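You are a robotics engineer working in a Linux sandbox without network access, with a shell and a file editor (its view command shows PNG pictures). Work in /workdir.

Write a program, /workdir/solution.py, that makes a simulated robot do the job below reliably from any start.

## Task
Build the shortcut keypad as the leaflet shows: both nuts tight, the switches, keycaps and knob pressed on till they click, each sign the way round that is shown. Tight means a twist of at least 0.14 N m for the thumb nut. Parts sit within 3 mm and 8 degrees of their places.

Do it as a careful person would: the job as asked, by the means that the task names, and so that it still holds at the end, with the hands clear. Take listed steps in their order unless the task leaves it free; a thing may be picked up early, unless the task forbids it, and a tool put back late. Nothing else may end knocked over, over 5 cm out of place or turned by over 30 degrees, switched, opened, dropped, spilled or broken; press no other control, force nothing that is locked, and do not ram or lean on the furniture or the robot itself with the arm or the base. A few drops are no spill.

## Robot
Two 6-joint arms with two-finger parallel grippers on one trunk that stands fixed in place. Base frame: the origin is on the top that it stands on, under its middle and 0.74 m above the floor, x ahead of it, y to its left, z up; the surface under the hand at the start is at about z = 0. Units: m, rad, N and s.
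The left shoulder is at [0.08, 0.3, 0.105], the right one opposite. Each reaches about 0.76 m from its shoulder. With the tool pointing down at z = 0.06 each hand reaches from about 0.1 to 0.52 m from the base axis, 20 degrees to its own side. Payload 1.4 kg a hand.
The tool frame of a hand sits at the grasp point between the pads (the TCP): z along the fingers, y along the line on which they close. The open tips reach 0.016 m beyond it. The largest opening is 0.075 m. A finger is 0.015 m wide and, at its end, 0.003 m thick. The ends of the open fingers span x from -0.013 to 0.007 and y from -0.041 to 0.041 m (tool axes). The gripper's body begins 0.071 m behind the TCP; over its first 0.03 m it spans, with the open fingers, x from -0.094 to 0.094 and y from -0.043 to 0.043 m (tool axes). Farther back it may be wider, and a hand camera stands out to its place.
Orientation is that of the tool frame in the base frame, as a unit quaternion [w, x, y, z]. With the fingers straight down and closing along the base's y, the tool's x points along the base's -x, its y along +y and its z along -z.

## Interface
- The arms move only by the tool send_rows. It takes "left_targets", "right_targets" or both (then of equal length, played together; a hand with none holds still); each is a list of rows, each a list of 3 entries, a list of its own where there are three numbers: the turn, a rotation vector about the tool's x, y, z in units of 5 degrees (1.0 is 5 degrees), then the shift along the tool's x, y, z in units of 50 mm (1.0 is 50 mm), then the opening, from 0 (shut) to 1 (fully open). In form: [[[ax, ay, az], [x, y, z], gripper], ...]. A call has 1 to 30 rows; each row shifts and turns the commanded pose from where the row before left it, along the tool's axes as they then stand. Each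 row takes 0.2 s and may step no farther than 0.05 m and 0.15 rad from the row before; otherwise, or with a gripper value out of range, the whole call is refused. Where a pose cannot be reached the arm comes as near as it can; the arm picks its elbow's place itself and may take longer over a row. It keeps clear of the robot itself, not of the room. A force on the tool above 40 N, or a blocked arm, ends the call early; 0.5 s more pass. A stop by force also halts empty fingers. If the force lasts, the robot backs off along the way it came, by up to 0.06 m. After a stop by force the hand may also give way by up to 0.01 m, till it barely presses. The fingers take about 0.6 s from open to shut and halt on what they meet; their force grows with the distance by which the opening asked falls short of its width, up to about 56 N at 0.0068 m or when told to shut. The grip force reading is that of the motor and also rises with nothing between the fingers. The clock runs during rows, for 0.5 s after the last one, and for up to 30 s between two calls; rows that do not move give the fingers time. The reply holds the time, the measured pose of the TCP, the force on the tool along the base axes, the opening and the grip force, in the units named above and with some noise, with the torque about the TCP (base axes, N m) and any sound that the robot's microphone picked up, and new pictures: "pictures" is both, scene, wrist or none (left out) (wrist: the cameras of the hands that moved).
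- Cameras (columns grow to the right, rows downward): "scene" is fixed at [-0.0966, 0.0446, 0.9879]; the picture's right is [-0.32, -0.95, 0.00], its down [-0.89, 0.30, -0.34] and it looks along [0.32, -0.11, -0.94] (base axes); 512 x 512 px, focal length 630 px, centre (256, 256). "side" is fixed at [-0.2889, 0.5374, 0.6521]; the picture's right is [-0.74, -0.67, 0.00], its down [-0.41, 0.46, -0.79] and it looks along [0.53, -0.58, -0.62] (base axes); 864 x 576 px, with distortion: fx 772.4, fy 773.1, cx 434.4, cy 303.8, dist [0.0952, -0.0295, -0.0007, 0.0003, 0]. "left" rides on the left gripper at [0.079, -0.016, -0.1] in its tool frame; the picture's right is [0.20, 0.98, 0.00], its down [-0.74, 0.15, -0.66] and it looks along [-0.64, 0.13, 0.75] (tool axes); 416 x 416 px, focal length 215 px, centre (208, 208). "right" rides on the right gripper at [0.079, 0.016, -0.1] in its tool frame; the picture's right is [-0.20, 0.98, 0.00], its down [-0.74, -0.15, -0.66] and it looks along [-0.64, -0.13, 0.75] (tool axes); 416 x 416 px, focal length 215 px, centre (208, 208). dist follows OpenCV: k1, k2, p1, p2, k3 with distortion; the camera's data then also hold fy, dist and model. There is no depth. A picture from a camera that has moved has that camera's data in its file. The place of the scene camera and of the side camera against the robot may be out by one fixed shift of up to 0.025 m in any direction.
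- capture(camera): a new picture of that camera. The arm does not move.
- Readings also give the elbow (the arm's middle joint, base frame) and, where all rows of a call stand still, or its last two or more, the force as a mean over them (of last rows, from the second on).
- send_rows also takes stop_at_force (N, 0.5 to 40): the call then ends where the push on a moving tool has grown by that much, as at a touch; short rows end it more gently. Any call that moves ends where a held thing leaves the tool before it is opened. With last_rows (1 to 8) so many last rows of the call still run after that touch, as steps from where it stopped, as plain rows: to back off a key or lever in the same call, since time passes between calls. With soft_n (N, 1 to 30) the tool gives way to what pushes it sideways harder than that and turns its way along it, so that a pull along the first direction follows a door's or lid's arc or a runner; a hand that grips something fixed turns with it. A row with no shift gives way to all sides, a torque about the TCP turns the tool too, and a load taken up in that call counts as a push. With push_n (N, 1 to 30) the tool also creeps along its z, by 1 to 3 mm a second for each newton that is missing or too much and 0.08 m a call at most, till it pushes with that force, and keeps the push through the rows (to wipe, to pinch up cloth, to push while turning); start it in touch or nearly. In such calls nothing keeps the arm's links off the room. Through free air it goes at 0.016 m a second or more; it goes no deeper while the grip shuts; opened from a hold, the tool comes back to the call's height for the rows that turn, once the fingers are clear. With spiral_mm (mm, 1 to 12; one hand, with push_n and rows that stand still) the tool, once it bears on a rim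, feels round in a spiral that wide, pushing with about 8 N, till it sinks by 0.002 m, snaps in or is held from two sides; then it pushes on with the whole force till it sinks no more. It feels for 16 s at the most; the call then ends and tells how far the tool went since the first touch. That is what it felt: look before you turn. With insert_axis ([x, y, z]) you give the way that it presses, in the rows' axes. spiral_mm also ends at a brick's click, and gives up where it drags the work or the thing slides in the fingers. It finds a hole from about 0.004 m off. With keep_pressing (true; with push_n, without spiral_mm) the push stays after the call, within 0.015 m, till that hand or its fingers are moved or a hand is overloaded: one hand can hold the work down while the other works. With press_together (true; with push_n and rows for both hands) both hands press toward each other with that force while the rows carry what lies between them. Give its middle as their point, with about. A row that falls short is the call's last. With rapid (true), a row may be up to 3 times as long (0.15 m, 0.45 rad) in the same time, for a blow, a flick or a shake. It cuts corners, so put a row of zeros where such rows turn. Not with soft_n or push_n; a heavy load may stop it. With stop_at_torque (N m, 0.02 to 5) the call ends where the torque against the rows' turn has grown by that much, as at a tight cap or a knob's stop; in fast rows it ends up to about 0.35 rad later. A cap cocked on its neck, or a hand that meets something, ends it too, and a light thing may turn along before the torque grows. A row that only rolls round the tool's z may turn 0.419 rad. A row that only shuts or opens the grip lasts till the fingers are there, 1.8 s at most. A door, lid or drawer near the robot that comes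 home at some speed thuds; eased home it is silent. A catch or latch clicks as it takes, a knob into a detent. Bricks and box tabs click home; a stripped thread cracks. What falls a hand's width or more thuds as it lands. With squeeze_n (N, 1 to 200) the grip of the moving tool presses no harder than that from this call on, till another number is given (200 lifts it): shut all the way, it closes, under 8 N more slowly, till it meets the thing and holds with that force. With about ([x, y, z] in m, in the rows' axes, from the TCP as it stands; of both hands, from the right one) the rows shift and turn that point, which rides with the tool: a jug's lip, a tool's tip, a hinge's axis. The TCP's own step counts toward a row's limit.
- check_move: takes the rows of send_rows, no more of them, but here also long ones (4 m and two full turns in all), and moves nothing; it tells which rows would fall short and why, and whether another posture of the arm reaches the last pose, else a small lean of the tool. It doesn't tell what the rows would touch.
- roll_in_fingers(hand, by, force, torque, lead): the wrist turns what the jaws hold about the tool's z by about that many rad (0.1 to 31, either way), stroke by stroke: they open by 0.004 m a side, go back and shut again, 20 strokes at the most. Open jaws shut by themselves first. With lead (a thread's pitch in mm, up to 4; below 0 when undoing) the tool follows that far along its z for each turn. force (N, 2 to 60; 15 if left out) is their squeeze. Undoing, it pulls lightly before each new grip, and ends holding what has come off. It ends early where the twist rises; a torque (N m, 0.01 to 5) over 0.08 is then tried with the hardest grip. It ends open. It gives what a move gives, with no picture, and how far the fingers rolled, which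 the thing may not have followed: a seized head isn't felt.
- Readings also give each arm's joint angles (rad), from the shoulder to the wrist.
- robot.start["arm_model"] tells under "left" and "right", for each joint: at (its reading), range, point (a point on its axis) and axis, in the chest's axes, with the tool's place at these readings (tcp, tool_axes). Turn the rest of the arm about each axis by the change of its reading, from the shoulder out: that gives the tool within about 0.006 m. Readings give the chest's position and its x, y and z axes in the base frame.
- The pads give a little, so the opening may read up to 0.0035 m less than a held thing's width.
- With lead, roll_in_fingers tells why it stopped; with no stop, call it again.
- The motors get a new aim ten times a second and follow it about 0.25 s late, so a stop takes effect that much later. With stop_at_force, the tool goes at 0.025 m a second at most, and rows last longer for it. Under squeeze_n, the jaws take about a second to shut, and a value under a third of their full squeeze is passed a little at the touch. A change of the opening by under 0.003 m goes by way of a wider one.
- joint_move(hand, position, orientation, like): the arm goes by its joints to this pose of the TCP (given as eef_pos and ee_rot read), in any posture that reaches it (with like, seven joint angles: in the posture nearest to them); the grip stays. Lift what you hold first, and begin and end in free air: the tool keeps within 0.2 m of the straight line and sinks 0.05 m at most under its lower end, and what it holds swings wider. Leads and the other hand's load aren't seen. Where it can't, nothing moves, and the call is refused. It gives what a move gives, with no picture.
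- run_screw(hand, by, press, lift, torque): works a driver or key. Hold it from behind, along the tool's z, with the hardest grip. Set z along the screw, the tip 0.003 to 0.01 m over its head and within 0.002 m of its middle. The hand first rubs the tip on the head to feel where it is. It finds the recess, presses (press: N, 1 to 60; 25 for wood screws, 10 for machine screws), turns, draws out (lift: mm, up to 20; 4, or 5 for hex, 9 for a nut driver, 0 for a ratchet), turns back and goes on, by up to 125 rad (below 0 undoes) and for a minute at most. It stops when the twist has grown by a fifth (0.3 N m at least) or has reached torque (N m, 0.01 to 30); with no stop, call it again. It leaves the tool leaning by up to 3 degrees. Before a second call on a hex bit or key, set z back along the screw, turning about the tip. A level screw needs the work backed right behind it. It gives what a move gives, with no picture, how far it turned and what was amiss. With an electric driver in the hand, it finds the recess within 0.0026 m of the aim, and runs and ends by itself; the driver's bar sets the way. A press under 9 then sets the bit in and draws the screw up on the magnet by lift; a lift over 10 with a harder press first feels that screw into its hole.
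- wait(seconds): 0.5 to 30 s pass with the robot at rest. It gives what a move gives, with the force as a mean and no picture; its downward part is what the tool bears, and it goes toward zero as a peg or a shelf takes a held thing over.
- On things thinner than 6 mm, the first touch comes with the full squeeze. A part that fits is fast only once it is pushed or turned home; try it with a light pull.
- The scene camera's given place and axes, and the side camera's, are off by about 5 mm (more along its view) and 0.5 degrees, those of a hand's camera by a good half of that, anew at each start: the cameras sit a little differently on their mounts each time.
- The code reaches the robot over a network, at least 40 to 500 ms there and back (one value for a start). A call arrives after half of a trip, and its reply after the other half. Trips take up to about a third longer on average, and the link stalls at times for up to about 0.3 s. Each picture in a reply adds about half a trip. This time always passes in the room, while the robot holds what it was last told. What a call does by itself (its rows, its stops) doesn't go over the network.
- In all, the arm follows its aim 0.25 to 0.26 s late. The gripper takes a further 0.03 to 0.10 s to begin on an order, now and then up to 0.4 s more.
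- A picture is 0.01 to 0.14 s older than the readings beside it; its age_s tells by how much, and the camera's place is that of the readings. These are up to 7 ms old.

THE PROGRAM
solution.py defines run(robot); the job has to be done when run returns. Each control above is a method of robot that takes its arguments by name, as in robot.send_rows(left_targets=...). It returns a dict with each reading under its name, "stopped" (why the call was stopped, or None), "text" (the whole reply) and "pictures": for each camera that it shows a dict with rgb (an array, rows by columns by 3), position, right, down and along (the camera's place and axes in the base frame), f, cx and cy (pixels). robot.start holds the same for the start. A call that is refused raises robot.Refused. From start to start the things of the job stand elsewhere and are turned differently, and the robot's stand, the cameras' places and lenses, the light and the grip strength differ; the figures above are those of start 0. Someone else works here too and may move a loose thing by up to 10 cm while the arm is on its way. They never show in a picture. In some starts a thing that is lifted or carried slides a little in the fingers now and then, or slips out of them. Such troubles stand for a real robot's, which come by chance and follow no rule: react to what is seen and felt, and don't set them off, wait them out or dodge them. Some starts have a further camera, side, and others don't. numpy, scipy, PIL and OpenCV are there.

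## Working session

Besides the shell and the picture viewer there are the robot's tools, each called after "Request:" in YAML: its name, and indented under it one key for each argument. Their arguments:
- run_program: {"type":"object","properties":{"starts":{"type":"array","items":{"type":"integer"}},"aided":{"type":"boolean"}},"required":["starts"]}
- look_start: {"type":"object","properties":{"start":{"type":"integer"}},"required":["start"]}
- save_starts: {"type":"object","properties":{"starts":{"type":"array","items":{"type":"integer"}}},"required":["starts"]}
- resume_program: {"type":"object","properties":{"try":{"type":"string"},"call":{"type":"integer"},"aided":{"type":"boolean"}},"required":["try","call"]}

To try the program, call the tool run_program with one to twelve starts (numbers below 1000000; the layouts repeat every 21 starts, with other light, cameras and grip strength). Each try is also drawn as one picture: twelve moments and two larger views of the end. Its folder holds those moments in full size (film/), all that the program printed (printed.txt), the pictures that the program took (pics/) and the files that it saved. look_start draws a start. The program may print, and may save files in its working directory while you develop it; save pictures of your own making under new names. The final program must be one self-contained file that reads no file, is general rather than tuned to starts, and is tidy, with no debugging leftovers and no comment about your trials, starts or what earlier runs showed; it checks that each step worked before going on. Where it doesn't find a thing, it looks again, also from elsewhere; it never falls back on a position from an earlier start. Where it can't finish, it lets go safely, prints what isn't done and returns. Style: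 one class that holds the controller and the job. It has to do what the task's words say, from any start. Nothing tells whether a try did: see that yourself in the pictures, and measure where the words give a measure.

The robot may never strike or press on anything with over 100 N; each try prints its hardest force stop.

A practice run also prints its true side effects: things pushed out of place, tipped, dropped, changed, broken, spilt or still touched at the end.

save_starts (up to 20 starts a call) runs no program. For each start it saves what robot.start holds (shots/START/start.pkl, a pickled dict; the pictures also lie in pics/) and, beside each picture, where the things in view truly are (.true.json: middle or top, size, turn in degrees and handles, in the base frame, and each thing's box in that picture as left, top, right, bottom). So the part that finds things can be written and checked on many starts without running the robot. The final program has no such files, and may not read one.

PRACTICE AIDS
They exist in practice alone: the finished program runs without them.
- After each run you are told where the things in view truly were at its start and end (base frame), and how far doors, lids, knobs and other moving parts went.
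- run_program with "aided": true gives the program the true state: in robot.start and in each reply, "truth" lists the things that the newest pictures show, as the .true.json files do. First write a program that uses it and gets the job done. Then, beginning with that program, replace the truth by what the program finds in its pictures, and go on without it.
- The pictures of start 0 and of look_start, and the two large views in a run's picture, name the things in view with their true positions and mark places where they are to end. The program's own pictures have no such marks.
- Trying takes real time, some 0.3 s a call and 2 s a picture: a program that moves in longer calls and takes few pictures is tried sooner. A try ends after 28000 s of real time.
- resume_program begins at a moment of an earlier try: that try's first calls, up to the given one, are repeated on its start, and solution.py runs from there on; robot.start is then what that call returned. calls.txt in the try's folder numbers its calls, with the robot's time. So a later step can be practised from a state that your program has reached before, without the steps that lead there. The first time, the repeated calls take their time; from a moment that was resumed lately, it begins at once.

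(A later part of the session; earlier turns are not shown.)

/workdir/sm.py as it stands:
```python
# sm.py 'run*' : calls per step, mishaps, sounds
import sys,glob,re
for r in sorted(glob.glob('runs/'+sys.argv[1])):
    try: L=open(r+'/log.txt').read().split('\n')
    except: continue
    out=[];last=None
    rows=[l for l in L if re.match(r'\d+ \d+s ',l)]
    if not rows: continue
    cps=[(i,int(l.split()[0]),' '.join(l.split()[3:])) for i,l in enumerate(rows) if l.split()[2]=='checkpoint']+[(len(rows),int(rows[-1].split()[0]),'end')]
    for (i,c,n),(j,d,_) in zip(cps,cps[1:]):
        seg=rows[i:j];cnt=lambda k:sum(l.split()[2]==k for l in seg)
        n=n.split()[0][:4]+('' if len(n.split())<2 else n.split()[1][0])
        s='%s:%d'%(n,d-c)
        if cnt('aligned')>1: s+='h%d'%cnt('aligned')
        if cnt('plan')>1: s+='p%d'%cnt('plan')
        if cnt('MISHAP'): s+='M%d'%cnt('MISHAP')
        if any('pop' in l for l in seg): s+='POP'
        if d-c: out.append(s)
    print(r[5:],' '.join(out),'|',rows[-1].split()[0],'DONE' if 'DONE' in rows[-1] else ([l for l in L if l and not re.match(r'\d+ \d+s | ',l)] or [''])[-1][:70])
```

Request:
run_program:
  starts: [211,220,223,224,225,226,227,228,230,145,210]
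  aided: true

```text
start 211: the program ran to its end; ended at 1387 s after 782 calls; force stops 0; side effects: none; picture: runs/067_start211/film.png
truly, at the start (base frame, m): keypad base middle [0.118, -0.071, 0.019], turned 93.0 degrees; circuit board middle [0.346, -0.059, 0.019], turned -87.0 degrees; switch plate middle [0.435, -0.059, 0.012], turned -91.0 degrees; thumb nut middle [0.439, 0.083, 0.007], turned -23.0 degrees; thumb nut middle [0.153, 0.262, 0.007], turned 134.0 degrees; red key switch middle [0.228, 0.185, 0.008], turned -138.0 degrees; blue key switch middle [0.187, -0.191, 0.008], turned -149.0 degrees; yellow key switch middle [0.242, -0.004, 0.008], turned 76.0 degrees; green key switch middle [0.333, 0.195, 0.008], turned -159.0 degrees; brown key switch middle [0.384, 0.224, 0.008], turned 126.0 degrees; teal keycap middle [0.031, -0.102, 0.006], turned 130.0 degrees; orange keycap middle [0.441, -0.281, 0.006], turned 76.0 degrees; purple keycap middle [0.195, -0.046, 0.006], turned 128.0 degrees; pink keycap middle [0.242, -0.353, 0.006], turned 48.0 degrees; cream keycap middle [0.286, -0.296, 0.006], turned -52.0 degrees; knurled knob middle [0.227, -0.131, 0.009], turned 48.0 degrees
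truly, at the end (base frame, m): keypad base middle [0.118, -0.071, 0.019], turned 93.0 degrees; circuit board middle [0.111, -0.071, 0.027], turned 93.0 degrees; switch plate middle [0.11, -0.071, 0.023], turned -87.0 degrees; thumb nut middle [0.439, 0.083, 0.007], turned -23.0 degrees; thumb nut middle [0.153, 0.262, 0.007], turned 134.0 degrees; red key switch middle [0.228, 0.185, 0.008], turned -138.0 degrees; blue key switch middle [0.187, -0.191, 0.008], turned -149.0 degrees; yellow key switch middle [0.242, -0.004, 0.008], turned 76.0 degrees; green key switch middle [0.333, 0.195, 0.008], turned -159.0 degrees; brown key switch middle [0.384, 0.224, 0.008], turned 126.0 degrees; teal keycap middle [0.031, -0.102, 0.006], turned 130.0 degrees; orange keycap middle [0.441, -0.281, 0.006], turned 76.0 degrees; purple keycap middle [0.195, -0.046, 0.006], turned 128.0 degrees; pink keycap middle [0.242, -0.353, 0.006], turned 48.0 degrees; cream keycap middle [0.286, -0.296, 0.006], turned -52.0 degrees; knurled knob middle [0.227, -0.131, 0.009], turned 48.0 degrees
Trying again: the keypad is not felt where the first nut belongs
Trying again: the keypad is not felt where the first nut belongs
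Trying again: the keypad is not felt where the first nut belongs
Trying again: the keypad is not felt where the first nut belongs
Trying again: the keypad is not felt where the first nut belongs
Trying again: the keypad is not felt where the first nut belongs
Trying again: the keypad is not felt where the first nut belongs
Trying again: the keypad is not felt where the first nut belongs
Trying again: the keypad is not felt where the first nut belongs
Trying again: the keypad is not felt where the first nut belongs
Trying again: the keypad is not felt where the first nut belongs
Trying again: the keypad is not felt where the first nut belongs
Trying again: the keypad is not felt where the first nut belongs
Trying again: the keypad is not felt where the first nut belongs
Trying again: the keypad is not felt where the first nut belongs
Stopped: the first nut could not be fitted
Not done: first nut, second nut, yellow switch, blue switch, red switch, green switch, brown switch, teal keycap, orange keycap, purple keycap, pink keycap, cream keycap, knob
cpu 59

start 220: the program ran to its end; ended at 1501 s after 969 calls; force stops 0; side effects: none; picture: runs/067_start220/film.png
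truly, at the start (base frame, m): keypad base middle [0.246, 0.096, 0.019], turned -91.0 degrees; circuit board middle [0.38, 0.178, 0.017], turned 73.0 degrees; switch plate middle [0.429, 0.093, 0.012], turned -93.0 degrees; thumb nut middle [0.239, 0.367, 0.007], turned -111.0 degrees; thumb nut middle [0.116, 0.243, 0.007], turned 99.0 degrees; red key switch middle [0.231, 0.43, 0.008], turned -119.0 degrees; blue key switch middle [0.3, 0.349, 0.008], turned 20.0 degrees; yellow key switch middle [0.219, 0.242, 0.008], turned 117.0 degrees; green key switch middle [0.151, 0.341, 0.008], turned 16.0 degrees; brown key switch middle [0.27, 0.307, 0.008], turned -2.0 degrees; teal keycap middle [0.195, -0.076, 0.006], turned 63.0 degrees; purple keycap middle [0.078, -0.132, 0.006], turned -36.0 degrees; pink keycap middle [0.321, -0.15, 0.006], turned 155.0 degrees; cream keycap middle [0.277, -0.095, 0.006], turned 152.0 degrees; knurled knob middle [0.351, -0.073, 0.009], turned 125.0 degrees; output transformer middle [0.39, -0.3, 0.022], turned -90.0 degrees
truly, at the end (base frame, m): keypad base middle [0.245, 0.096, 0.019], turned -91.0 degrees; circuit board middle [0.252, 0.096, 0.027], turned -91.0 degrees; switch plate middle [0.252, 0.096, 0.023], turned -91.0 degrees; thumb nut middle [0.253, 0.19, 0.032], turned -155.0 degrees; thumb nut middle [0.251, 0.0, 0.032], turned 139.0 degrees; red key switch middle [0.253, 0.156, 0.028], turned 179.0 degrees; blue key switch middle [0.253, 0.132, 0.028], turned -1.0 degrees; yellow key switch middle [0.252, 0.108, 0.028], turned -1.0 degrees; green key switch middle [0.252, 0.084, 0.028], turned 0.0 degrees; brown key switch middle [0.252, 0.06, 0.028], turned -1.0 degrees; teal keycap middle [0.253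, 0.156, 0.037], turned -91.0 degrees; orange keycap middle [0.253, 0.132, 0.037], turned -92.0 degrees; purple keycap middle [0.252, 0.108, 0.037], turned -91.0 degrees; pink keycap middle [0.252, 0.084, 0.037], turned -90.0 degrees; cream keycap middle [0.252, 0.06, 0.037], turned -91.0 degrees; knurled knob middle [0.252, 0.036, 0.034], turned 123.0 degrees
Trying again: the first nut is not between the fingers
The keypad is built.
cpu 63

start 223: the program ran to its end; ended at 1226 s after 708 calls; force stops 0; side effects: none; picture: runs/067_start223/film.png
truly, at the start (base frame, m): keypad base middle [0.157, 0.022, 0.019], turned 89.0 degrees; circuit board middle [0.302, -0.014, 0.019], turned -103.0 degrees; switch plate middle [0.377, -0.05, 0.012], turned -90.0 degrees; thumb nut middle [0.387, 0.142, 0.007], turned 11.0 degrees; thumb nut middle [0.055, 0.135, 0.007], turned 169.0 degrees; red key switch middle [0.165, 0.179, 0.008], turned -162.0 degrees; blue key switch middle [0.098, 0.167, 0.008], turned 20.0 degrees; yellow key switch middle [0.281, 0.263, 0.008], turned -150.0 degrees; green key switch middle [0.302, 0.153, 0.008], turned -16.0 degrees; brown key switch middle [0.12, 0.203, 0.008], turned 39.0 degrees; teal keycap middle [0.32, -0.369, 0.006], turned 68.0 degrees; orange keycap middle [0.151, -0.141, 0.006], turned 44.0 degrees; purple keycap middle [0.302, -0.328, 0.006], turned -105.0 degrees; pink keycap middle [0.051, -0.143, 0.006], turned -61.0 degrees; cream keycap middle [0.112, -0.215, 0.006], turned -58.0 degrees; knurled knob middle [0.388, -0.194, 0.009], turned -119.0 degrees
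truly, at the end (base frame, m): keypad base middle [0.157, 0.021, 0.019], turned 89.0 degrees; circuit board middle [0.15, 0.021, 0.027], turned 89.0 degrees; switch plate middle [0.15, 0.021, 0.023], turned -91.0 degrees; thumb nut middle [0.148, -0.074, 0.032], turned -29.0 degrees; thumb nut middle [0.053, 0.119, 0.01], turned 169.0 degrees; red key switch middle [0.165, 0.179, 0.008], turned -162.0 degrees; blue key switch middle [0.098, 0.167, 0.008], turned 20.0 degrees; yellow key switch middle [0.281, 0.263, 0.008], turned -150.0 degrees; green key switch middle [0.302, 0.153, 0.008], turned -16.0 degrees; brown key switch middle [0.12, 0.203, 0.008], turned 39.0 degrees; teal keycap middle [0.32, -0.369, 0.006], turned 68.0 degrees; orange keycap middle [0.151, -0.141, 0.006], turned 44.0 degrees; purple keycap middle [0.302, -0.328, 0.006], turned -105.0 degrees; pink keycap middle [0.051, -0.143, 0.006], turned -61.0 degrees; cream keycap middle [0.112, -0.215, 0.006], turned -58.0 degrees; knurled knob middle [0.388, -0.194, 0.009], turned -119.0 degrees
Trying again: the second nut slipped out of the fingers
Trying again: the fingers missed the second nut
Trying again: the fingers missed the second nut
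Trying again: the fingers do not come down beside the second nut
Trying again: the fingers missed the second nut
Stopped: the second nut is nowhere to be seen
Not done: second nut, yellow switch, blue switch, red switch, green switch, brown switch, teal keycap, orange keycap, purple keycap, pink keycap, cream keycap, knob
cpu 66

start 224: the program ran to its end; ended at 1407 s after 970 calls; force stops 0; side effects: none; picture: runs/067_start224/film.png
truly, at the start (base frame, m): keypad base middle [0.248, 0.005, 0.019], turned -102.0 degrees; circuit board middle [0.347, 0.0, 0.019], turned -90.0 degrees; switch plate middle [0.423, 0.007, 0.012], turned -96.0 degrees; thumb nut middle [0.156, 0.202, 0.007], turned -36.0 degrees; thumb nut middle [0.437, 0.218, 0.007], turned -100.0 degrees; red key switch middle [0.256, 0.208, 0.008], turned -170.0 degrees; blue key switch middle [0.294, 0.177, 0.008], turned 166.0 degrees; yellow key switch middle [0.202, 0.208, 0.008], turned -72.0 degrees; green key switch middle [0.189, 0.278, 0.008], turned 45.0 degrees; brown key switch middle [0.335, 0.205, 0.008], turned -56.0 degrees; teal keycap middle [0.212, -0.237, 0.006], turned -129.0 degrees; orange keycap middle [0.093, -0.115, 0.006], turned -116.0 degrees; purple keycap middle [0.066, -0.023, 0.006], turned -87.0 degrees; pink keycap middle [0.415, -0.181, 0.006], turned 168.0 degrees; cream keycap middle [0.165, -0.146, 0.006], turned 130.0 degrees; knurled knob middle [0.282, -0.205, 0.009], turned 82.0 degrees
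truly, at the end (base frame, m): keypad base middle [0.247, 0.005, 0.019], turned -102.0 degrees; circuit board middle [0.254, 0.004, 0.027], turned -102.0 degrees; switch plate middle [0.254, 0.004, 0.023], turned -102.0 degrees; thumb nut middle [0.234, -0.089, 0.032], turned -91.0 degrees; thumb nut middle [0.275, 0.097, 0.032], turned -101.0 degrees; red key switch middle [0.267, 0.062, 0.028], turned 168.0 degrees; blue key switch middle [0.262, 0.039, 0.028], turned 168.0 degrees; yellow key switch middle [0.257, 0.015, 0.028], turned -102.0 degrees; green key switch middle [0.252, -0.008, 0.028], turned -103.0 degrees; brown key switch middle [0.247, -0.032, 0.028], turned -102.0 degrees; teal keycap middle [0.267, 0.062, 0.037], turned -102.0 degrees; orange keycap middle [0.262, 0.039, 0.037], turned -103.0 degrees; purple keycap middle [0.257, 0.015, 0.037], turned -102.0 degrees; pink keycap middle [0.252, -0.008, 0.037], turned -103.0 degrees; cream keycap middle [0.247, -0.032, 0.037], turned -103.0 degrees; knurled knob middle [0.242, -0.055, 0.034], turned 71.0 degrees
The keypad is built.
cpu 56

start 225: the program ran to its end; ended at 1238 s after 961 calls; force stops 0; side effects: none; picture: runs/067_start225/film.png
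truly, at the start (base frame, m): keypad base middle [0.226, -0.076, 0.019], turned -91.0 degrees; circuit board middle [0.415, 0.14, 0.009], turned 70.0 degrees; switch plate middle [0.427, -0.1, 0.012], turned -90.0 degrees; thumb nut middle [0.253, 0.247, 0.007], turned -65.0 degrees; thumb nut middle [0.304, 0.065, 0.007], turned -105.0 degrees; red key switch middle [0.311, -0.008, 0.008], turned 91.0 degrees; blue key switch middle [0.307, -0.094, 0.008], turned -110.0 degrees; yellow key switch middle [0.31, -0.052, 0.008], turned -60.0 degrees; green key switch middle [0.157, 0.273, 0.008], turned -86.0 degrees; brown key switch middle [0.216, 0.097, 0.008], turned 180.0 degrees; teal keycap middle [0.083, -0.166, 0.006], turned 76.0 degrees; orange keycap middle [0.21, -0.248, 0.006], turned -26.0 degrees; purple keycap middle [0.145, -0.128, 0.006], turned -155.0 degrees; pink keycap middle [0.118, -0.254, 0.006], turned 71.0 degrees; cream keycap middle [0.301, -0.345, 0.006], turned -62.0 degrees; knurled knob middle [0.308, -0.227, 0.009], turned -4.0 degrees
truly, at the end (base frame, m): keypad base middle [0.225, -0.076, 0.019], turned -91.0 degrees; circuit board middle [0.232, -0.076, 0.027], turned -91.0 degrees; switch plate middle [0.232, -0.076, 0.023], turned -91.0 degrees; thumb nut middle [0.23, -0.171, 0.032], turned -105.0 degrees; thumb nut middle [0.234, 0.019, 0.032], turned -136.0 degrees; red key switch middle [0.234, -0.016, 0.028], turned 89.0 degrees; blue key switch middle [0.233, -0.04, 0.028], turned -91.0 degrees; yellow key switch middle [0.232, -0.064, 0.028], turned -2.0 degrees; green key switch middle [0.232, -0.088, 0.028], turned -91.0 degrees; brown key switch middle [0.231, -0.112, 0.028], turned -91.0 degrees; teal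 keycap middle [0.234, -0.016, 0.037], turned -91.0 degrees; orange keycap middle [0.233, -0.04, 0.037], turned -92.0 degrees; purple keycap middle [0.232, -0.064, 0.037], turned -92.0 degrees; pink keycap middle [0.232, -0.088, 0.037], turned -91.0 degrees; cream keycap middle [0.231, -0.112, 0.037], turned -91.0 degrees; knurled knob middle [0.231, -0.136, 0.034], turned -5.0 degrees
The keypad is built.
cpu 60

start 226: the program ran to its end; ended at 1377 s after 932 calls; force stops 0; side effects: none; picture: runs/067_start226/film.png
truly, at the start (base frame, m): keypad base middle [0.248, 0.0, 0.019], turned -90.0 degrees; circuit board middle [0.152, -0.173, 0.009], turned -178.0 degrees; switch plate middle [0.419, -0.008, 0.012], turned -88.0 degrees; thumb nut middle [0.288, 0.272, 0.007], turned -7.0 degrees; thumb nut middle [0.23, 0.274, 0.007], turned -111.0 degrees; red key switch middle [0.285, 0.186, 0.008], turned -85.0 degrees; blue key switch middle [0.141, -0.005, 0.008], turned -91.0 degrees; yellow key switch middle [0.325, 0.207, 0.008], turned 6.0 degrees; green key switch middle [0.355, 0.263, 0.008], turned -74.0 degrees; brown key switch middle [0.159, 0.217, 0.008], turned 4.0 degrees; teal keycap middle [0.401, -0.308, 0.006], turned 33.0 degrees; orange keycap middle [0.236, -0.313, 0.006], turned 41.0 degrees; purple keycap middle [0.136, 0.05, 0.006], turned 138.0 degrees; pink keycap middle [0.419, -0.166, 0.006], turned -167.0 degrees; cream keycap middle [0.44, -0.247, 0.006], turned 32.0 degrees; knurled knob middle [0.34, 0.116, 0.009], turned 25.0 degrees
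truly, at the end (base frame, m): keypad base middle [0.247, 0.0, 0.019], turned -90.0 degrees; circuit board middle [0.254, 0.0, 0.027], turned -90.0 degrees; switch plate middle [0.254, 0.0, 0.023], turned -90.0 degrees; thumb nut middle [0.255, -0.095, 0.032], turned -40.0 degrees; thumb nut middle [0.254, 0.095, 0.032], turned -139.0 degrees; red key switch middle [0.254, 0.06, 0.028], turned -90.0 degrees; blue key switch middle [0.254, 0.036, 0.028], turned -90.0 degrees; yellow key switch middle [0.254, 0.012, 0.028], turned 0.0 degrees; green key switch middle [0.254, -0.012, 0.028], turned -90.0 degrees; brown key switch middle [0.254, -0.036, 0.028], turned -90.0 degrees; teal keycap middle [0.254, 0.06, 0.037], turned -90.0 degrees; orange keycap middle [0.254, 0.036, 0.037], turned -89.0 degrees; purple keycap middle [0.254, 0.012, 0.037], turned -91.0 degrees; pink keycap middle [0.254, -0.012, 0.037], turned -90.0 degrees; cream keycap middle [0.254, -0.036, 0.037], turned -91.0 degrees; knurled knob middle [0.254, -0.06, 0.034], turned 25.0 degrees
The keypad is built.
cpu 58

start 227: the program ran to its end; ended at 1170 s after 712 calls; force stops 0; side effects: none; picture: runs/067_start227/film.png
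truly, at the start (base frame, m): keypad base middle [0.261, -0.001, 0.019], turned -93.0 degrees; circuit board middle [0.347, 0.0, 0.019], turned -90.0 degrees; switch plate middle [0.422, -0.001, 0.012], turned -83.0 degrees; thumb nut middle [0.35, 0.212, 0.007], turned -135.0 degrees; thumb nut middle [0.373, 0.283, 0.007], turned -48.0 degrees; red key switch middle [0.19, 0.282, 0.008], turned 40.0 degrees; blue key switch middle [0.073, 0.081, 0.008], turned -24.0 degrees; yellow key switch middle [0.15, 0.03, 0.008], turned -171.0 degrees; green key switch middle [0.26, 0.384, 0.008], turned 23.0 degrees; brown key switch middle [0.247, 0.265, 0.008], turned 176.0 degrees; teal keycap middle [0.174, -0.057, 0.006], turned 61.0 degrees; orange keycap middle [0.338, -0.24, 0.006], turned 173.0 degrees; purple keycap middle [0.334, -0.292, 0.006], turned -82.0 degrees; pink keycap middle [0.317, -0.145, 0.006], turned -145.0 degrees; cream keycap middle [0.239, -0.287, 0.006], turned 121.0 degrees; knurled knob middle [0.146, -0.172, 0.009], turned -9.0 degrees
truly, at the end (base frame, m): keypad base middle [0.261, -0.001, 0.019], turned -93.0 degrees; circuit board middle [0.268, -0.001, 0.027], turned -93.0 degrees; switch plate middle [0.268, -0.001, 0.023], turned -93.0 degrees; thumb nut middle [0.273, 0.094, 0.032], turned -159.0 degrees; thumb nut middle [0.263, -0.096, 0.032], turned -80.0 degrees; red key switch middle [0.271, 0.059, 0.028], turned -93.0 degrees; blue key switch middle [0.27, 0.035, 0.028], turned -93.0 degrees; yellow key switch middle [0.268, 0.011, 0.028], turned 177.0 degrees; green key switch middle [0.267, -0.013, 0.028], turned -3.0 degrees; brown key switch middle [0.266, -0.037, 0.028], turned 177.0 degrees; teal keycap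 middle [0.271, 0.059, 0.037], turned -93.0 degrees; orange keycap middle [0.27, 0.035, 0.037], turned -93.0 degrees; purple keycap middle [0.268, 0.011, 0.037], turned -93.0 degrees; pink keycap middle [0.267, -0.013, 0.037], turned -93.0 degrees; cream keycap middle [0.266, -0.037, 0.037], turned -93.0 degrees; knurled knob middle [0.265, -0.061, 0.034], turned -13.0 degrees
The keypad is built.
cpu 50

start 228: the program ran to its end; ended at 1330 s after 972 calls; force stops 0; side effects: none; picture: runs/067_start228/film.png
truly, at the start (base frame, m): keypad base middle [0.26, 0.005, 0.019], turned -87.0 degrees; circuit board middle [0.353, 0.008, 0.019], turned -89.0 degrees; switch plate middle [0.421, 0.001, 0.012], turned -88.0 degrees; thumb nut middle [0.229, 0.191, 0.007], turned 140.0 degrees; thumb nut middle [0.151, 0.255, 0.007], turned 61.0 degrees; red key switch middle [0.371, 0.227, 0.008], turned 88.0 degrees; blue key switch middle [0.188, 0.375, 0.008], turned -164.0 degrees; yellow key switch middle [0.131, 0.151, 0.008], turned 130.0 degrees; green key switch middle [0.305, 0.192, 0.008], turned 129.0 degrees; brown key switch middle [0.159, 0.053, 0.008], turned -129.0 degrees; teal keycap middle [0.126, -0.169, 0.006], turned -12.0 degrees; orange keycap middle [0.323, -0.177, 0.006], turned -37.0 degrees; purple keycap middle [0.441, -0.225, 0.006], turned 97.0 degrees; pink keycap middle [0.18, -0.21, 0.006], turned 115.0 degrees; cream keycap middle [0.229, -0.301, 0.006], turned 30.0 degrees; knurled knob middle [0.287, -0.244, 0.009], turned 170.0 degrees
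truly, at the end (base frame, m): keypad base middle [0.258, 0.005, 0.019], turned -86.0 degrees; circuit board middle [0.265, 0.006, 0.027], turned -86.0 degrees; switch plate middle [0.265, 0.006, 0.023], turned -87.0 degrees; thumb nut middle [0.259, 0.101, 0.032], turned 103.0 degrees; thumb nut middle [0.271, -0.089, 0.032], turned -28.0 degrees; red key switch middle [0.262, 0.065, 0.028], turned 93.0 degrees; blue key switch middle [0.263, 0.041, 0.028], turned -176.0 degrees; yellow key switch middle [0.265, 0.017, 0.028], turned 94.0 degrees; green key switch middle [0.266, -0.006, 0.028], turned 93.0 degrees; brown key switch middle [0.268, -0.03, 0.028], turned -176.0 degrees; teal keycap middle [0.262, 0.065, 0.037], turned -87.0 degrees; orange keycap middle [0.263, 0.041, 0.037], turned -86.0 degrees; purple keycap middle [0.265, 0.017, 0.037], turned -87.0 degrees; pink keycap middle [0.266, -0.006, 0.037], turned -87.0 degrees; cream keycap middle [0.268, -0.03, 0.037], turned -88.0 degrees; knurled knob middle [0.269, -0.054, 0.034], turned 174.0 degrees
The keypad is built.
cpu 55

start 230: the program ran to its end; ended at 1923 s after 1790 calls; force stops 0; side effects: none; picture: runs/067_start230/film.png
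truly, at the start (base frame, m): keypad base middle [0.234, -0.076, 0.019], turned -93.0 degrees; circuit board middle [0.355, -0.057, 0.019], turned -106.0 degrees; switch plate middle [0.427, -0.1, 0.012], turned -90.0 degrees; thumb nut middle [0.195, 0.134, 0.007], turned -120.0 degrees; thumb nut middle [0.438, 0.091, 0.007], turned -103.0 degrees; red key switch middle [0.09, -0.159, 0.008], turned -6.0 degrees; blue key switch middle [0.303, 0.158, 0.008], turned 178.0 degrees; yellow key switch middle [0.147, -0.135, 0.008], turned -129.0 degrees; green key switch middle [0.157, 0.16, 0.008], turned 171.0 degrees; brown key switch middle [0.201, 0.203, 0.008], turned -3.0 degrees; teal keycap middle [0.354, -0.223, 0.006], turned -68.0 degrees; orange keycap middle [0.33, -0.321, 0.006], turned 147.0 degrees; purple keycap middle [0.205, -0.328, 0.006], turned -113.0 degrees; pink keycap middle [0.249, -0.255, 0.006], turned -7.0 degrees; cream keycap middle [0.132, -0.205, 0.006], turned -148.0 degrees; knurled knob middle [0.397, -0.386, 0.009], turned 173.0 degrees
truly, at the end (base frame, m): keypad base middle [0.233, -0.076, 0.019], turned -94.0 degrees; circuit board middle [0.24, -0.077, 0.027], turned -94.0 degrees; switch plate middle [0.24, -0.077, 0.023], turned -94.0 degrees; thumb nut middle [0.234, -0.171, 0.032], turned -150.0 degrees; thumb nut middle [0.246, 0.018, 0.032], turned -138.0 degrees; blue key switch middle [0.242, -0.041, 0.028], turned 177.0 degrees; yellow key switch middle [0.241, -0.065, 0.028], turned -94.0 degrees; green key switch middle [0.239, -0.089, 0.028], turned 86.0 degrees; brown key switch middle [0.238, -0.113, 0.028], turned 86.0 degrees; teal keycap middle [0.244, -0.017, 0.037], turned -94.0 degrees; orange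 keycap middle [0.242, -0.041, 0.037], turned -93.0 degrees; purple keycap middle [0.241, -0.065, 0.037], turned -93.0 degrees; pink keycap middle [0.239, -0.089, 0.037], turned -94.0 degrees; cream keycap middle [0.058, -0.214, 0.006], turned -140.0 degrees; knurled knob middle [0.397, -0.386, 0.009], turned 173.0 degrees; pointer knob middle [0.225, -0.482, 0.01], turned -70.0 degrees
cpu 74

start 145: the program ran to its end; ended at 1387 s after 938 calls; force stops 0; side effects: none; picture: runs/067_start145/film.png
truly, at the start (base frame, m): keypad base middle [0.238, -0.069, 0.019], turned -91.0 degrees; circuit board middle [0.383, -0.226, 0.015], turned 131.0 degrees; switch plate middle [0.453, -0.126, 0.012], turned -84.0 degrees; thumb nut middle [0.346, -0.093, 0.007], turned -158.0 degrees; thumb nut middle [0.1, 0.03, 0.007], turned 75.0 degrees; red key switch middle [0.389, 0.02, 0.008], turned -174.0 degrees; blue key switch middle [0.146, 0.138, 0.008], turned 93.0 degrees; yellow key switch middle [0.266, 0.188, 0.008], turned 3.0 degrees; green key switch middle [0.345, 0.138, 0.008], turned -83.0 degrees; brown key switch middle [0.484, 0.08, 0.008], turned -172.0 degrees; teal keycap middle [0.268, -0.308, 0.006], turned 100.0 degrees; orange keycap middle [0.14, -0.306, 0.006], turned -122.0 degrees; purple keycap middle [0.089, -0.122, 0.006], turned -67.0 degrees; pink keycap middle [0.239, -0.238, 0.006], turned 54.0 degrees; cream keycap middle [0.154, -0.115, 0.006], turned -146.0 degrees; knurled knob middle [0.285, 0.131, 0.009], turned -142.0 degrees
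truly, at the end (base frame, m): keypad base middle [0.237, -0.069, 0.019], turned -91.0 degrees; circuit board middle [0.244, -0.07, 0.027], turned -91.0 degrees; switch plate middle [0.244, -0.07, 0.023], turned -91.0 degrees; thumb nut middle [0.242, -0.165, 0.032], turned 180.0 degrees; thumb nut middle [0.246, 0.025, 0.032], turned 46.0 degrees; red key switch middle [0.245, -0.01, 0.028], turned 89.0 degrees; blue key switch middle [0.245, -0.034, 0.028], turned 89.0 degrees; yellow key switch middle [0.244, -0.058, 0.028], turned -1.0 degrees; green key switch middle [0.244, -0.082, 0.028], turned 179.0 degrees; brown key switch middle [0.243, -0.106, 0.028], turned 88.0 degrees; teal keycap middle [0.245, -0.01, 0.037], turned -91.0 degrees; orange keycap middle [0.245, -0.034, 0.037], turned -92.0 degrees; purple keycap middle [0.244, -0.058, 0.037], turned -92.0 degrees; pink keycap middle [0.244, -0.082, 0.037], turned -92.0 degrees; cream keycap middle [0.243, -0.106, 0.037], turned -91.0 degrees; knurled knob middle [0.242, -0.13, 0.034], turned 129.0 degrees
Trying again: the fingers missed the plate
Trying again: the teal keycap slipped out of the fingers
The keypad is built.
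cpu 61

start 210: the program ran to its end; ended at 1435 s after 1158 calls; force stops 0; side effects: none; picture: runs/067_start210/film.png
truly, at the start (base frame, m): keypad base middle [0.202, -0.019, 0.019], turned -92.0 degrees; circuit board middle [0.297, -0.05, 0.019], turned -90.0 degrees; switch plate middle [0.371, -0.051, 0.012], turned -85.0 degrees; thumb nut middle [0.233, 0.14, 0.007], turned -83.0 degrees; thumb nut middle [0.014, 0.071, 0.007], turned 162.0 degrees; red key switch middle [0.007, 0.189, 0.008], turned -52.0 degrees; blue key switch middle [0.358, 0.239, 0.008], turned 14.0 degrees; yellow key switch middle [0.068, 0.091, 0.008], turned -13.0 degrees; green key switch middle [0.037, 0.137, 0.008], turned -5.0 degrees; brown key switch middle [0.084, 0.023, 0.008], turned -74.0 degrees; teal keycap middle [0.093, -0.043, 0.006], turned 22.0 degrees; orange keycap middle [0.052, -0.096, 0.006], turned -179.0 degrees; purple keycap middle [0.203, -0.235, 0.006], turned 2.0 degrees; pink keycap middle [0.155, -0.318, 0.006], turned 169.0 degrees; cream keycap middle [0.202, -0.295, 0.006], turned 50.0 degrees; knurled knob middle [0.401, -0.263, 0.009], turned 60.0 degrees
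truly, at the end (base frame, m): keypad base middle [0.201, -0.019, 0.019], turned -93.0 degrees; circuit board middle [0.208, -0.019, 0.027], turned -93.0 degrees; switch plate middle [0.208, -0.019, 0.023], turned -93.0 degrees; thumb nut middle [0.203, -0.114, 0.032], turned -120.0 degrees; thumb nut middle [0.213, 0.076, 0.032], turned 42.0 degrees; red key switch middle [0.211, 0.041, 0.028], turned 177.0 degrees; blue key switch middle [0.21, 0.017, 0.028], turned -3.0 degrees; yellow key switch middle [0.209, -0.007, 0.028], turned -93.0 degrees; green key switch middle [0.208, -0.031, 0.028], turned 87.0 degrees; brown key switch middle [0.206, -0.055, 0.028], turned -93.0 degrees; teal keycap middle [0.211, 0.041, 0.037], turned -92.0 degrees; orange keycap middle [0.21, 0.017, 0.037], turned -92.0 degrees; purple keycap middle [0.209, -0.007, 0.037], turned -92.0 degrees; pink keycap middle [0.208, -0.031, 0.037], turned -93.0 degrees; cream keycap middle [0.206, -0.055, 0.037], turned -93.0 degrees; knurled knob middle [0.205, -0.079, 0.034], turned 59.0 degrees
The keypad is built.
cpu 66
```

```bash
cd /workdir; sed -n '/checkpoint first nut/,$p' runs/067_start211/log.txt | head -24 | cut -c1-170; cat y3.py; echo; sed -n '/checkpoint second nut/,$p' runs/067_start223/log.txt | grep -v trim | cut -c1-170
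```

```text
266 442s checkpoint first nut
272 450s plan first nut True left True 1.6 0.00 2 10.0 [125.0 -166.3]
275 459s keypad 0.51 [-6.2 -7.9 -0.3 -0.7 -0.3 2.2] #48
276 460s   trim [-0.7 1.6 0.0 4.5] [0.0 0.0 7.6 0.0 0.0 0.0] [-2.4 17.0 -4.2 -1.3 4.6 9.7]
277 461s   trim [-0.6 -0.2 0.0 6.6] [0.0 0.0 0.0 0.0 0.0 0.0] [-5.6 5.0 7.4 -1.5 0.9 4.9]
278 464s descend 7.9 4.0 0.30
281 467s keypad 0.50 [-1.2 0.9 0.0 0.1 0.5 -0.4] #49
282 468s   trim [-1.8 -0.4 -0.0 -1.0] [4.0 -20.6 -0.0 0.0 0.0 0.0] [2.8 -17.0 2.3 -2.5 -4.6 4.3]
283 469s   trim [-0.7 -0.3 0.0 0.4] [0.0 -0.0 0.0 0.0 0.0 0.0] [6.0 -14.3 -5.9 4.9 -0.4 0.8]
285 472s descend 8.1 6.5 1.6
286 474s MISHAP the keypad is not felt where the first nut belongs [] | z0-13 t0 [439.0 83.0]
300 505s located first nut 0.48 [449.7 73.8 -0.3] 0 | z0-13 t0
305 512s plan first nut True left True 4.4 0.00 2 10.0 [132.1 -174.4]
308 520s keypad 0.50 [0.5 -1.8 -0.0 -0.2 0.5 0.2] #50
309 522s   trim [2.3 1.0 0.0 -3.3] [-5.3 -0.0 0.0 0.0 0.0 0.0] [-5.2 -17.0 14.0 -12.0 8.8 -11.6]
310 522s   trim [1.4 0.9 0.0 -6.3] [-3.1 -0.0 0.0 0.0 0.0 0.0] [-7.1 -6.5 -1.3 1.5 3.0 -4.3]
311 523s   trim [-0.5 0.6 0.0 -10.8] [0.0 -0.0 0.0 0.0 0.0 0.0] [-5.1 -3.1 -0.3 0.9 0.6 -2.0]
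312 525s descend 8.0 4.0 1.4
315 529s keypad 0.49 [0.3 1.4 -0.1 0.1 0.6 -0.1] #51
316 530s   trim [-0.3 1.3 0.0 -8.7] [0.0 -19.0 5.9 0.0 0.0 0.0] [1.4 -17.0 13.9 -7.3 4.8 -10.4]
317 531s   trim [0.0 1.0 0.0 -7.9] [0.0 -0.0 0.0 0.0 0.0 0.0] [0.4 -21.0 15.8 -2.1 0.7 -3.3]
319 534s descend 8.1 6.5 1.8
320 536s MISHAP the keypad is not felt where the first nut belongs [] | z0-13 t0 [439.0 83.0]
334 566s located first nut 0.49 [449.7 74.0 -0.2] 0 | z0-13 t0
import pickle,sys,numpy as np
L=pickle.load(open('runs/%s/log.pkl'%sys.argv[1],'rb'))
for i in range(int(sys.argv[2]),int(sys.argv[3])):
    n,k,r=L[i];a='left' if 'left_targets' in k else 'right'
    if n=='check_move': print(i,'chk',a[0],len(k[a+'_targets']),r['text'][:150].replace('\n',' '))
    else: print(i,a[0],len(k[a+'_targets']),np.round(np.array(r[a+'_joint angles'])[[0,1,3,4,5,6]],2),np.round(np.array(r[a+'_eef_pos'])*1e3),k.get('pictures')[0],[v[:60] for q,v in r.items() if 'out of reach' in q])

209 415s checkpoint second nut
214 422s plan second nut True right True 0.79 0.00 2 10.0 [153.0 118.0]
216 429s keypad 0.56 [1.7 1.5 -0.6 1.4 0.1 0.4] #25
219 435s descend 2.9 6.5 4.5
222 439s confirm second nut 0.37 [1.2 2.2 -0.6] 0 #26 | z0-13 t0
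227 445s felt 5.9 0.00 5.1 [3.2 -3.7]
231 450s before 0.34 [0.3 1.7 0.1 0.2 -0.2 -0.2] #27
232 452s gap 19.8 [-0.5 -2.2 2.3] | z1-14 t0
235 454s MISHAP the second nut slipped out of the fingers [] | z0-20 t90 [52.0 119.0]
249 482s located second nut 0.30 [54.9 117.0 -0.1] 0 | z0-20 t90
254 488s plan second nut True right True 0.79 0.00 2 10.0 [153.0 119.2]
256 495s keypad 0.57 [-0.5 -0.8 -0.2 -0.8 0.9 -0.6] #28
259 500s descend -0.44 4.0 5.4
262 504s confirm second nut 0.26 [-5.7 4.5 0.1] 0 #29 | z0-20 t90
267 510s felt 6.3 3.0 4.5 [3.1 -4.1]
271 514s before 0.19 [2.7 -2.6 1.0 0.1 -0.3 0.1] #30
273 517s before 0.21 [-1.2 1.4 -1.3 -0.3 -0.2 0.8] #31
274 519s gap 12.6 [1.1 -2.3 1.2] | z0-20 t90
274 519s MISHAP the fingers missed the second nut [] | z0-20 t90 [53.0 122.0]
288 547s located second nut 0.26 [56.9 121.2 -0.0] 0 | z0-20 t90
293 553s plan second nut True right True 0.84 0.00 2 10.0 [153.6 118.9]
295 560s keypad 0.57 [-0.0 0.7 -0.2 -0.4 -0.1 0.1] #32
299 566s descend 0.17 6.5 6.8
302 571s confirm second nut 0.25 [-6.1 4.8 0.1] 0 #33 | z0-20 t90
307 577s felt 6.5 0.00 3.7 [3.0 -3.6]
312 582s before 0.21 [0.7 -2.9 0.8 0.4 -0.2 -0.1] #34
313 585s gap 12.8 [-0.9 3.3 -1.0] | z0-20 t90
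313 585s MISHAP the fingers missed the second nut [] | z0-20 t90 [52.0 123.0]
327 614s located second nut 0.24 [52.2 121.9 -0.1] 1 | z0-20 t90
335 621s plan second nut False right False 13.2 3.0 5 10.0 [260.0 -80.0]
337 628s confirm second nut 0.33 [2.3 -1.0 -0.5] 1 #35 | z0-20 t90
344 636s short? ["row 1 (row 1: the arm would meet the robot's body; short by 0.003 m and 0.0 rad)"]
344 636s felt 5.6 6.0 -0.10 [2.8 0.8]
344 636s MISHAP the fingers do not come down beside the second nut [] | z0-20 t90 [52.0 123.0]
358 665s located second nut 0.21 [55.4 125.1 -0.0] 0 | z0-20 t90
362 669s plan second nut True right True 0.85 0.00 2 10.0 [152.9 118.8]
364 676s keypad 0.58 [-0.1 -1.0 -0.1 0.5 0.1 -0.1] #36
367 681s descend -0.12 4.0 4.5
370 685s confirm second nut 0.28 [-4.5 -2.5 -0.4] 1 #37 | z0-20 t90
381 693s plan second nut False right False 15.8 0.00 9 10.0 [260.0 -80.0]
383 703s confirm second nut 0.28 [3.5 -1.9 -0.4] 0 #38 | z0-20 t90
385 703s plan second nut True right True 0.85 0.00 2 10.0 [153.9 118.7]
387 709s keypad 0.56 [0.1 0.6 -0.0 -0.2 0.0 0.1] #39
389 712s descend 0.11 4.0 3.6
392 717s confirm second nut 0.27 [-1.9 1.8 -0.3] 1 #40 | z0-20 t90
398 724s plan second nut False left False 12.3 3.0 4 10.0 [260.0 120.0]
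400 731s confirm second nut 0.29 [-1.1 -0.5 0.0] 0 #41 | z0-20 t90
404 737s plan second nut True right True 0.85 0.00 2 10.0 [153.3 118.8]
406 744s keypad 0.58 [0.0 0.3 -0.2 0.1 0.0 -0.0] #42
409 749s descend -0.32 4.0 4.3
412 754s confirm second nut 0.27 [-3.6 0.3 -0.1] 1 #43 | z0-20 t90
423 761s plan second nut False left False 16.5 5.5 9 10.0 [340.0 80.0]
425 770s confirm second nut 0.30 [7.4 -5.4 0.0] 0 #44 | z0-20 t90
429 775s plan second nut True right True 0.80 0.00 2 10.0 [152.8 119.0]
431 782s keypad 0.57 [-0.3 0.0 -0.2 0.1 -0.0 0.1] #45
437 791s descend -0.38 6.5 5.9
440 796s confirm second nut 0.26 [-4.1 5.1 -0.1] 0 #46 | z0-20 t90
444 801s felt 5.3 0.00 3.5 [3.9 -4.8]
453 810s before 0.21 [0.1 -1.5 1.5 0.2 -0.6 -0.3] #47
454 813s gap 12.6 [0.4 1.0 -0.7] | z0-21 t91
454 813s MISHAP the fingers missed the second nut [] | z0-21 t91 [53.0 119.0]
706 1219s STUCK the second nut is nowhere to be seen
708 1226s FAILED
```

```bash
cd /workdir && sed -n '/checkpoint cream/,$p' runs/067_start230/log.txt | grep -v trim | cut -c1-170; python sm.py '067*'
```

```text
833 1426s checkpoint cream keycap
841 1434s plan cream keycap True left False 9.8 2.5 6 10.0 [200.0 100.0]
843 1443s confirm cream keycap 0.01 [4.3 -6.1 -0.0] 0 #98 | z0-11 t0
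855 1471s located cream keycap 0.50 [57.2 -211.5 0.2] 0 | z0-11 t0
067_start145 boar:32 plat:97p3M1 firsn:109 secon:103 yells:38 blues:37 reds:32 grees:48h2 brows:55p2 tealk:114p5M1 orank:71p2 purpk:60p2 pinkk:48p2 creak:29 knob:35 | 938 DONE
067_start210 boar:36 plat:33 firsn:257p3 secon:112 yells:141POP blues:42 reds:140p4 grees:34 brows:47h2 tealk:33 orank:30 purpk:61p3 pinkk:61p2 creak:59p2 knob:42 | 1158 DONE
067_start211 boar:196h14 plat:40 firsn:516p15M15 | 782 
067_start220 boar:30 plat:34 firsn:131p2M1 secon:154p2 yells:117POP blues:30 reds:38 grees:85p2 brows:30 tealk:54p2 orank:54p2 purpk:52p2 pinkk:54p2 creak:31 knob:45 | 969 DONE
067_start223 boar:31 plat:30 firsn:118 secon:499p11M5 | 708 
067_start224 boar:51h4 plat:34 firsn:131p2 secon:112 yells:131POP blues:43 reds:33 grees:33 brows:136POP tealk:55p2 orank:32 purpk:50p2 pinkk:39 creak:28 knob:32 | 970 DONE
067_start225 boar:40 plat:31 firsn:102 secon:131p2 yells:34 blues:35 reds:40 grees:74p2 brows:50 tealk:112p4 orank:52p2 purpk:56h2 pinkk:85h2p2 creak:55p2 knob:34 | 961 DONE
067_start226 boar:79p2 plat:33 firsn:109 secon:111 yells:133POP blues:38 reds:44 grees:34 brows:38 tealk:51p2 orank:50p2 purpk:54p2 pinkk:37 creak:61p2 knob:30 | 932 DONE
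067_start227 boar:57h4 plat:38 firsn:103 secon:108 yells:41 blues:30 reds:31 grees:31 brows:36 tealk:51p2 orank:35 purpk:29 pinkk:31 creak:32p2 knob:29 | 712 DONE
067_start228 boar:48h3 plat:32 firsn:104 secon:163h2p2 yells:131POP blues:38 reds:34 grees:32 brows:123POP tealk:37 orank:35 purpk:34 pinkk:27 creak:70p3 knob:34 | 972 DONE
067_start230 boar:40 plat:36 firsn:109 secon:111 yells:124POP blues:33 reds:80p2 grees:53 brows:68p2 tealk:33 orank:33 purpk:31 pinkk:52p2 creak:22 | 855 
```

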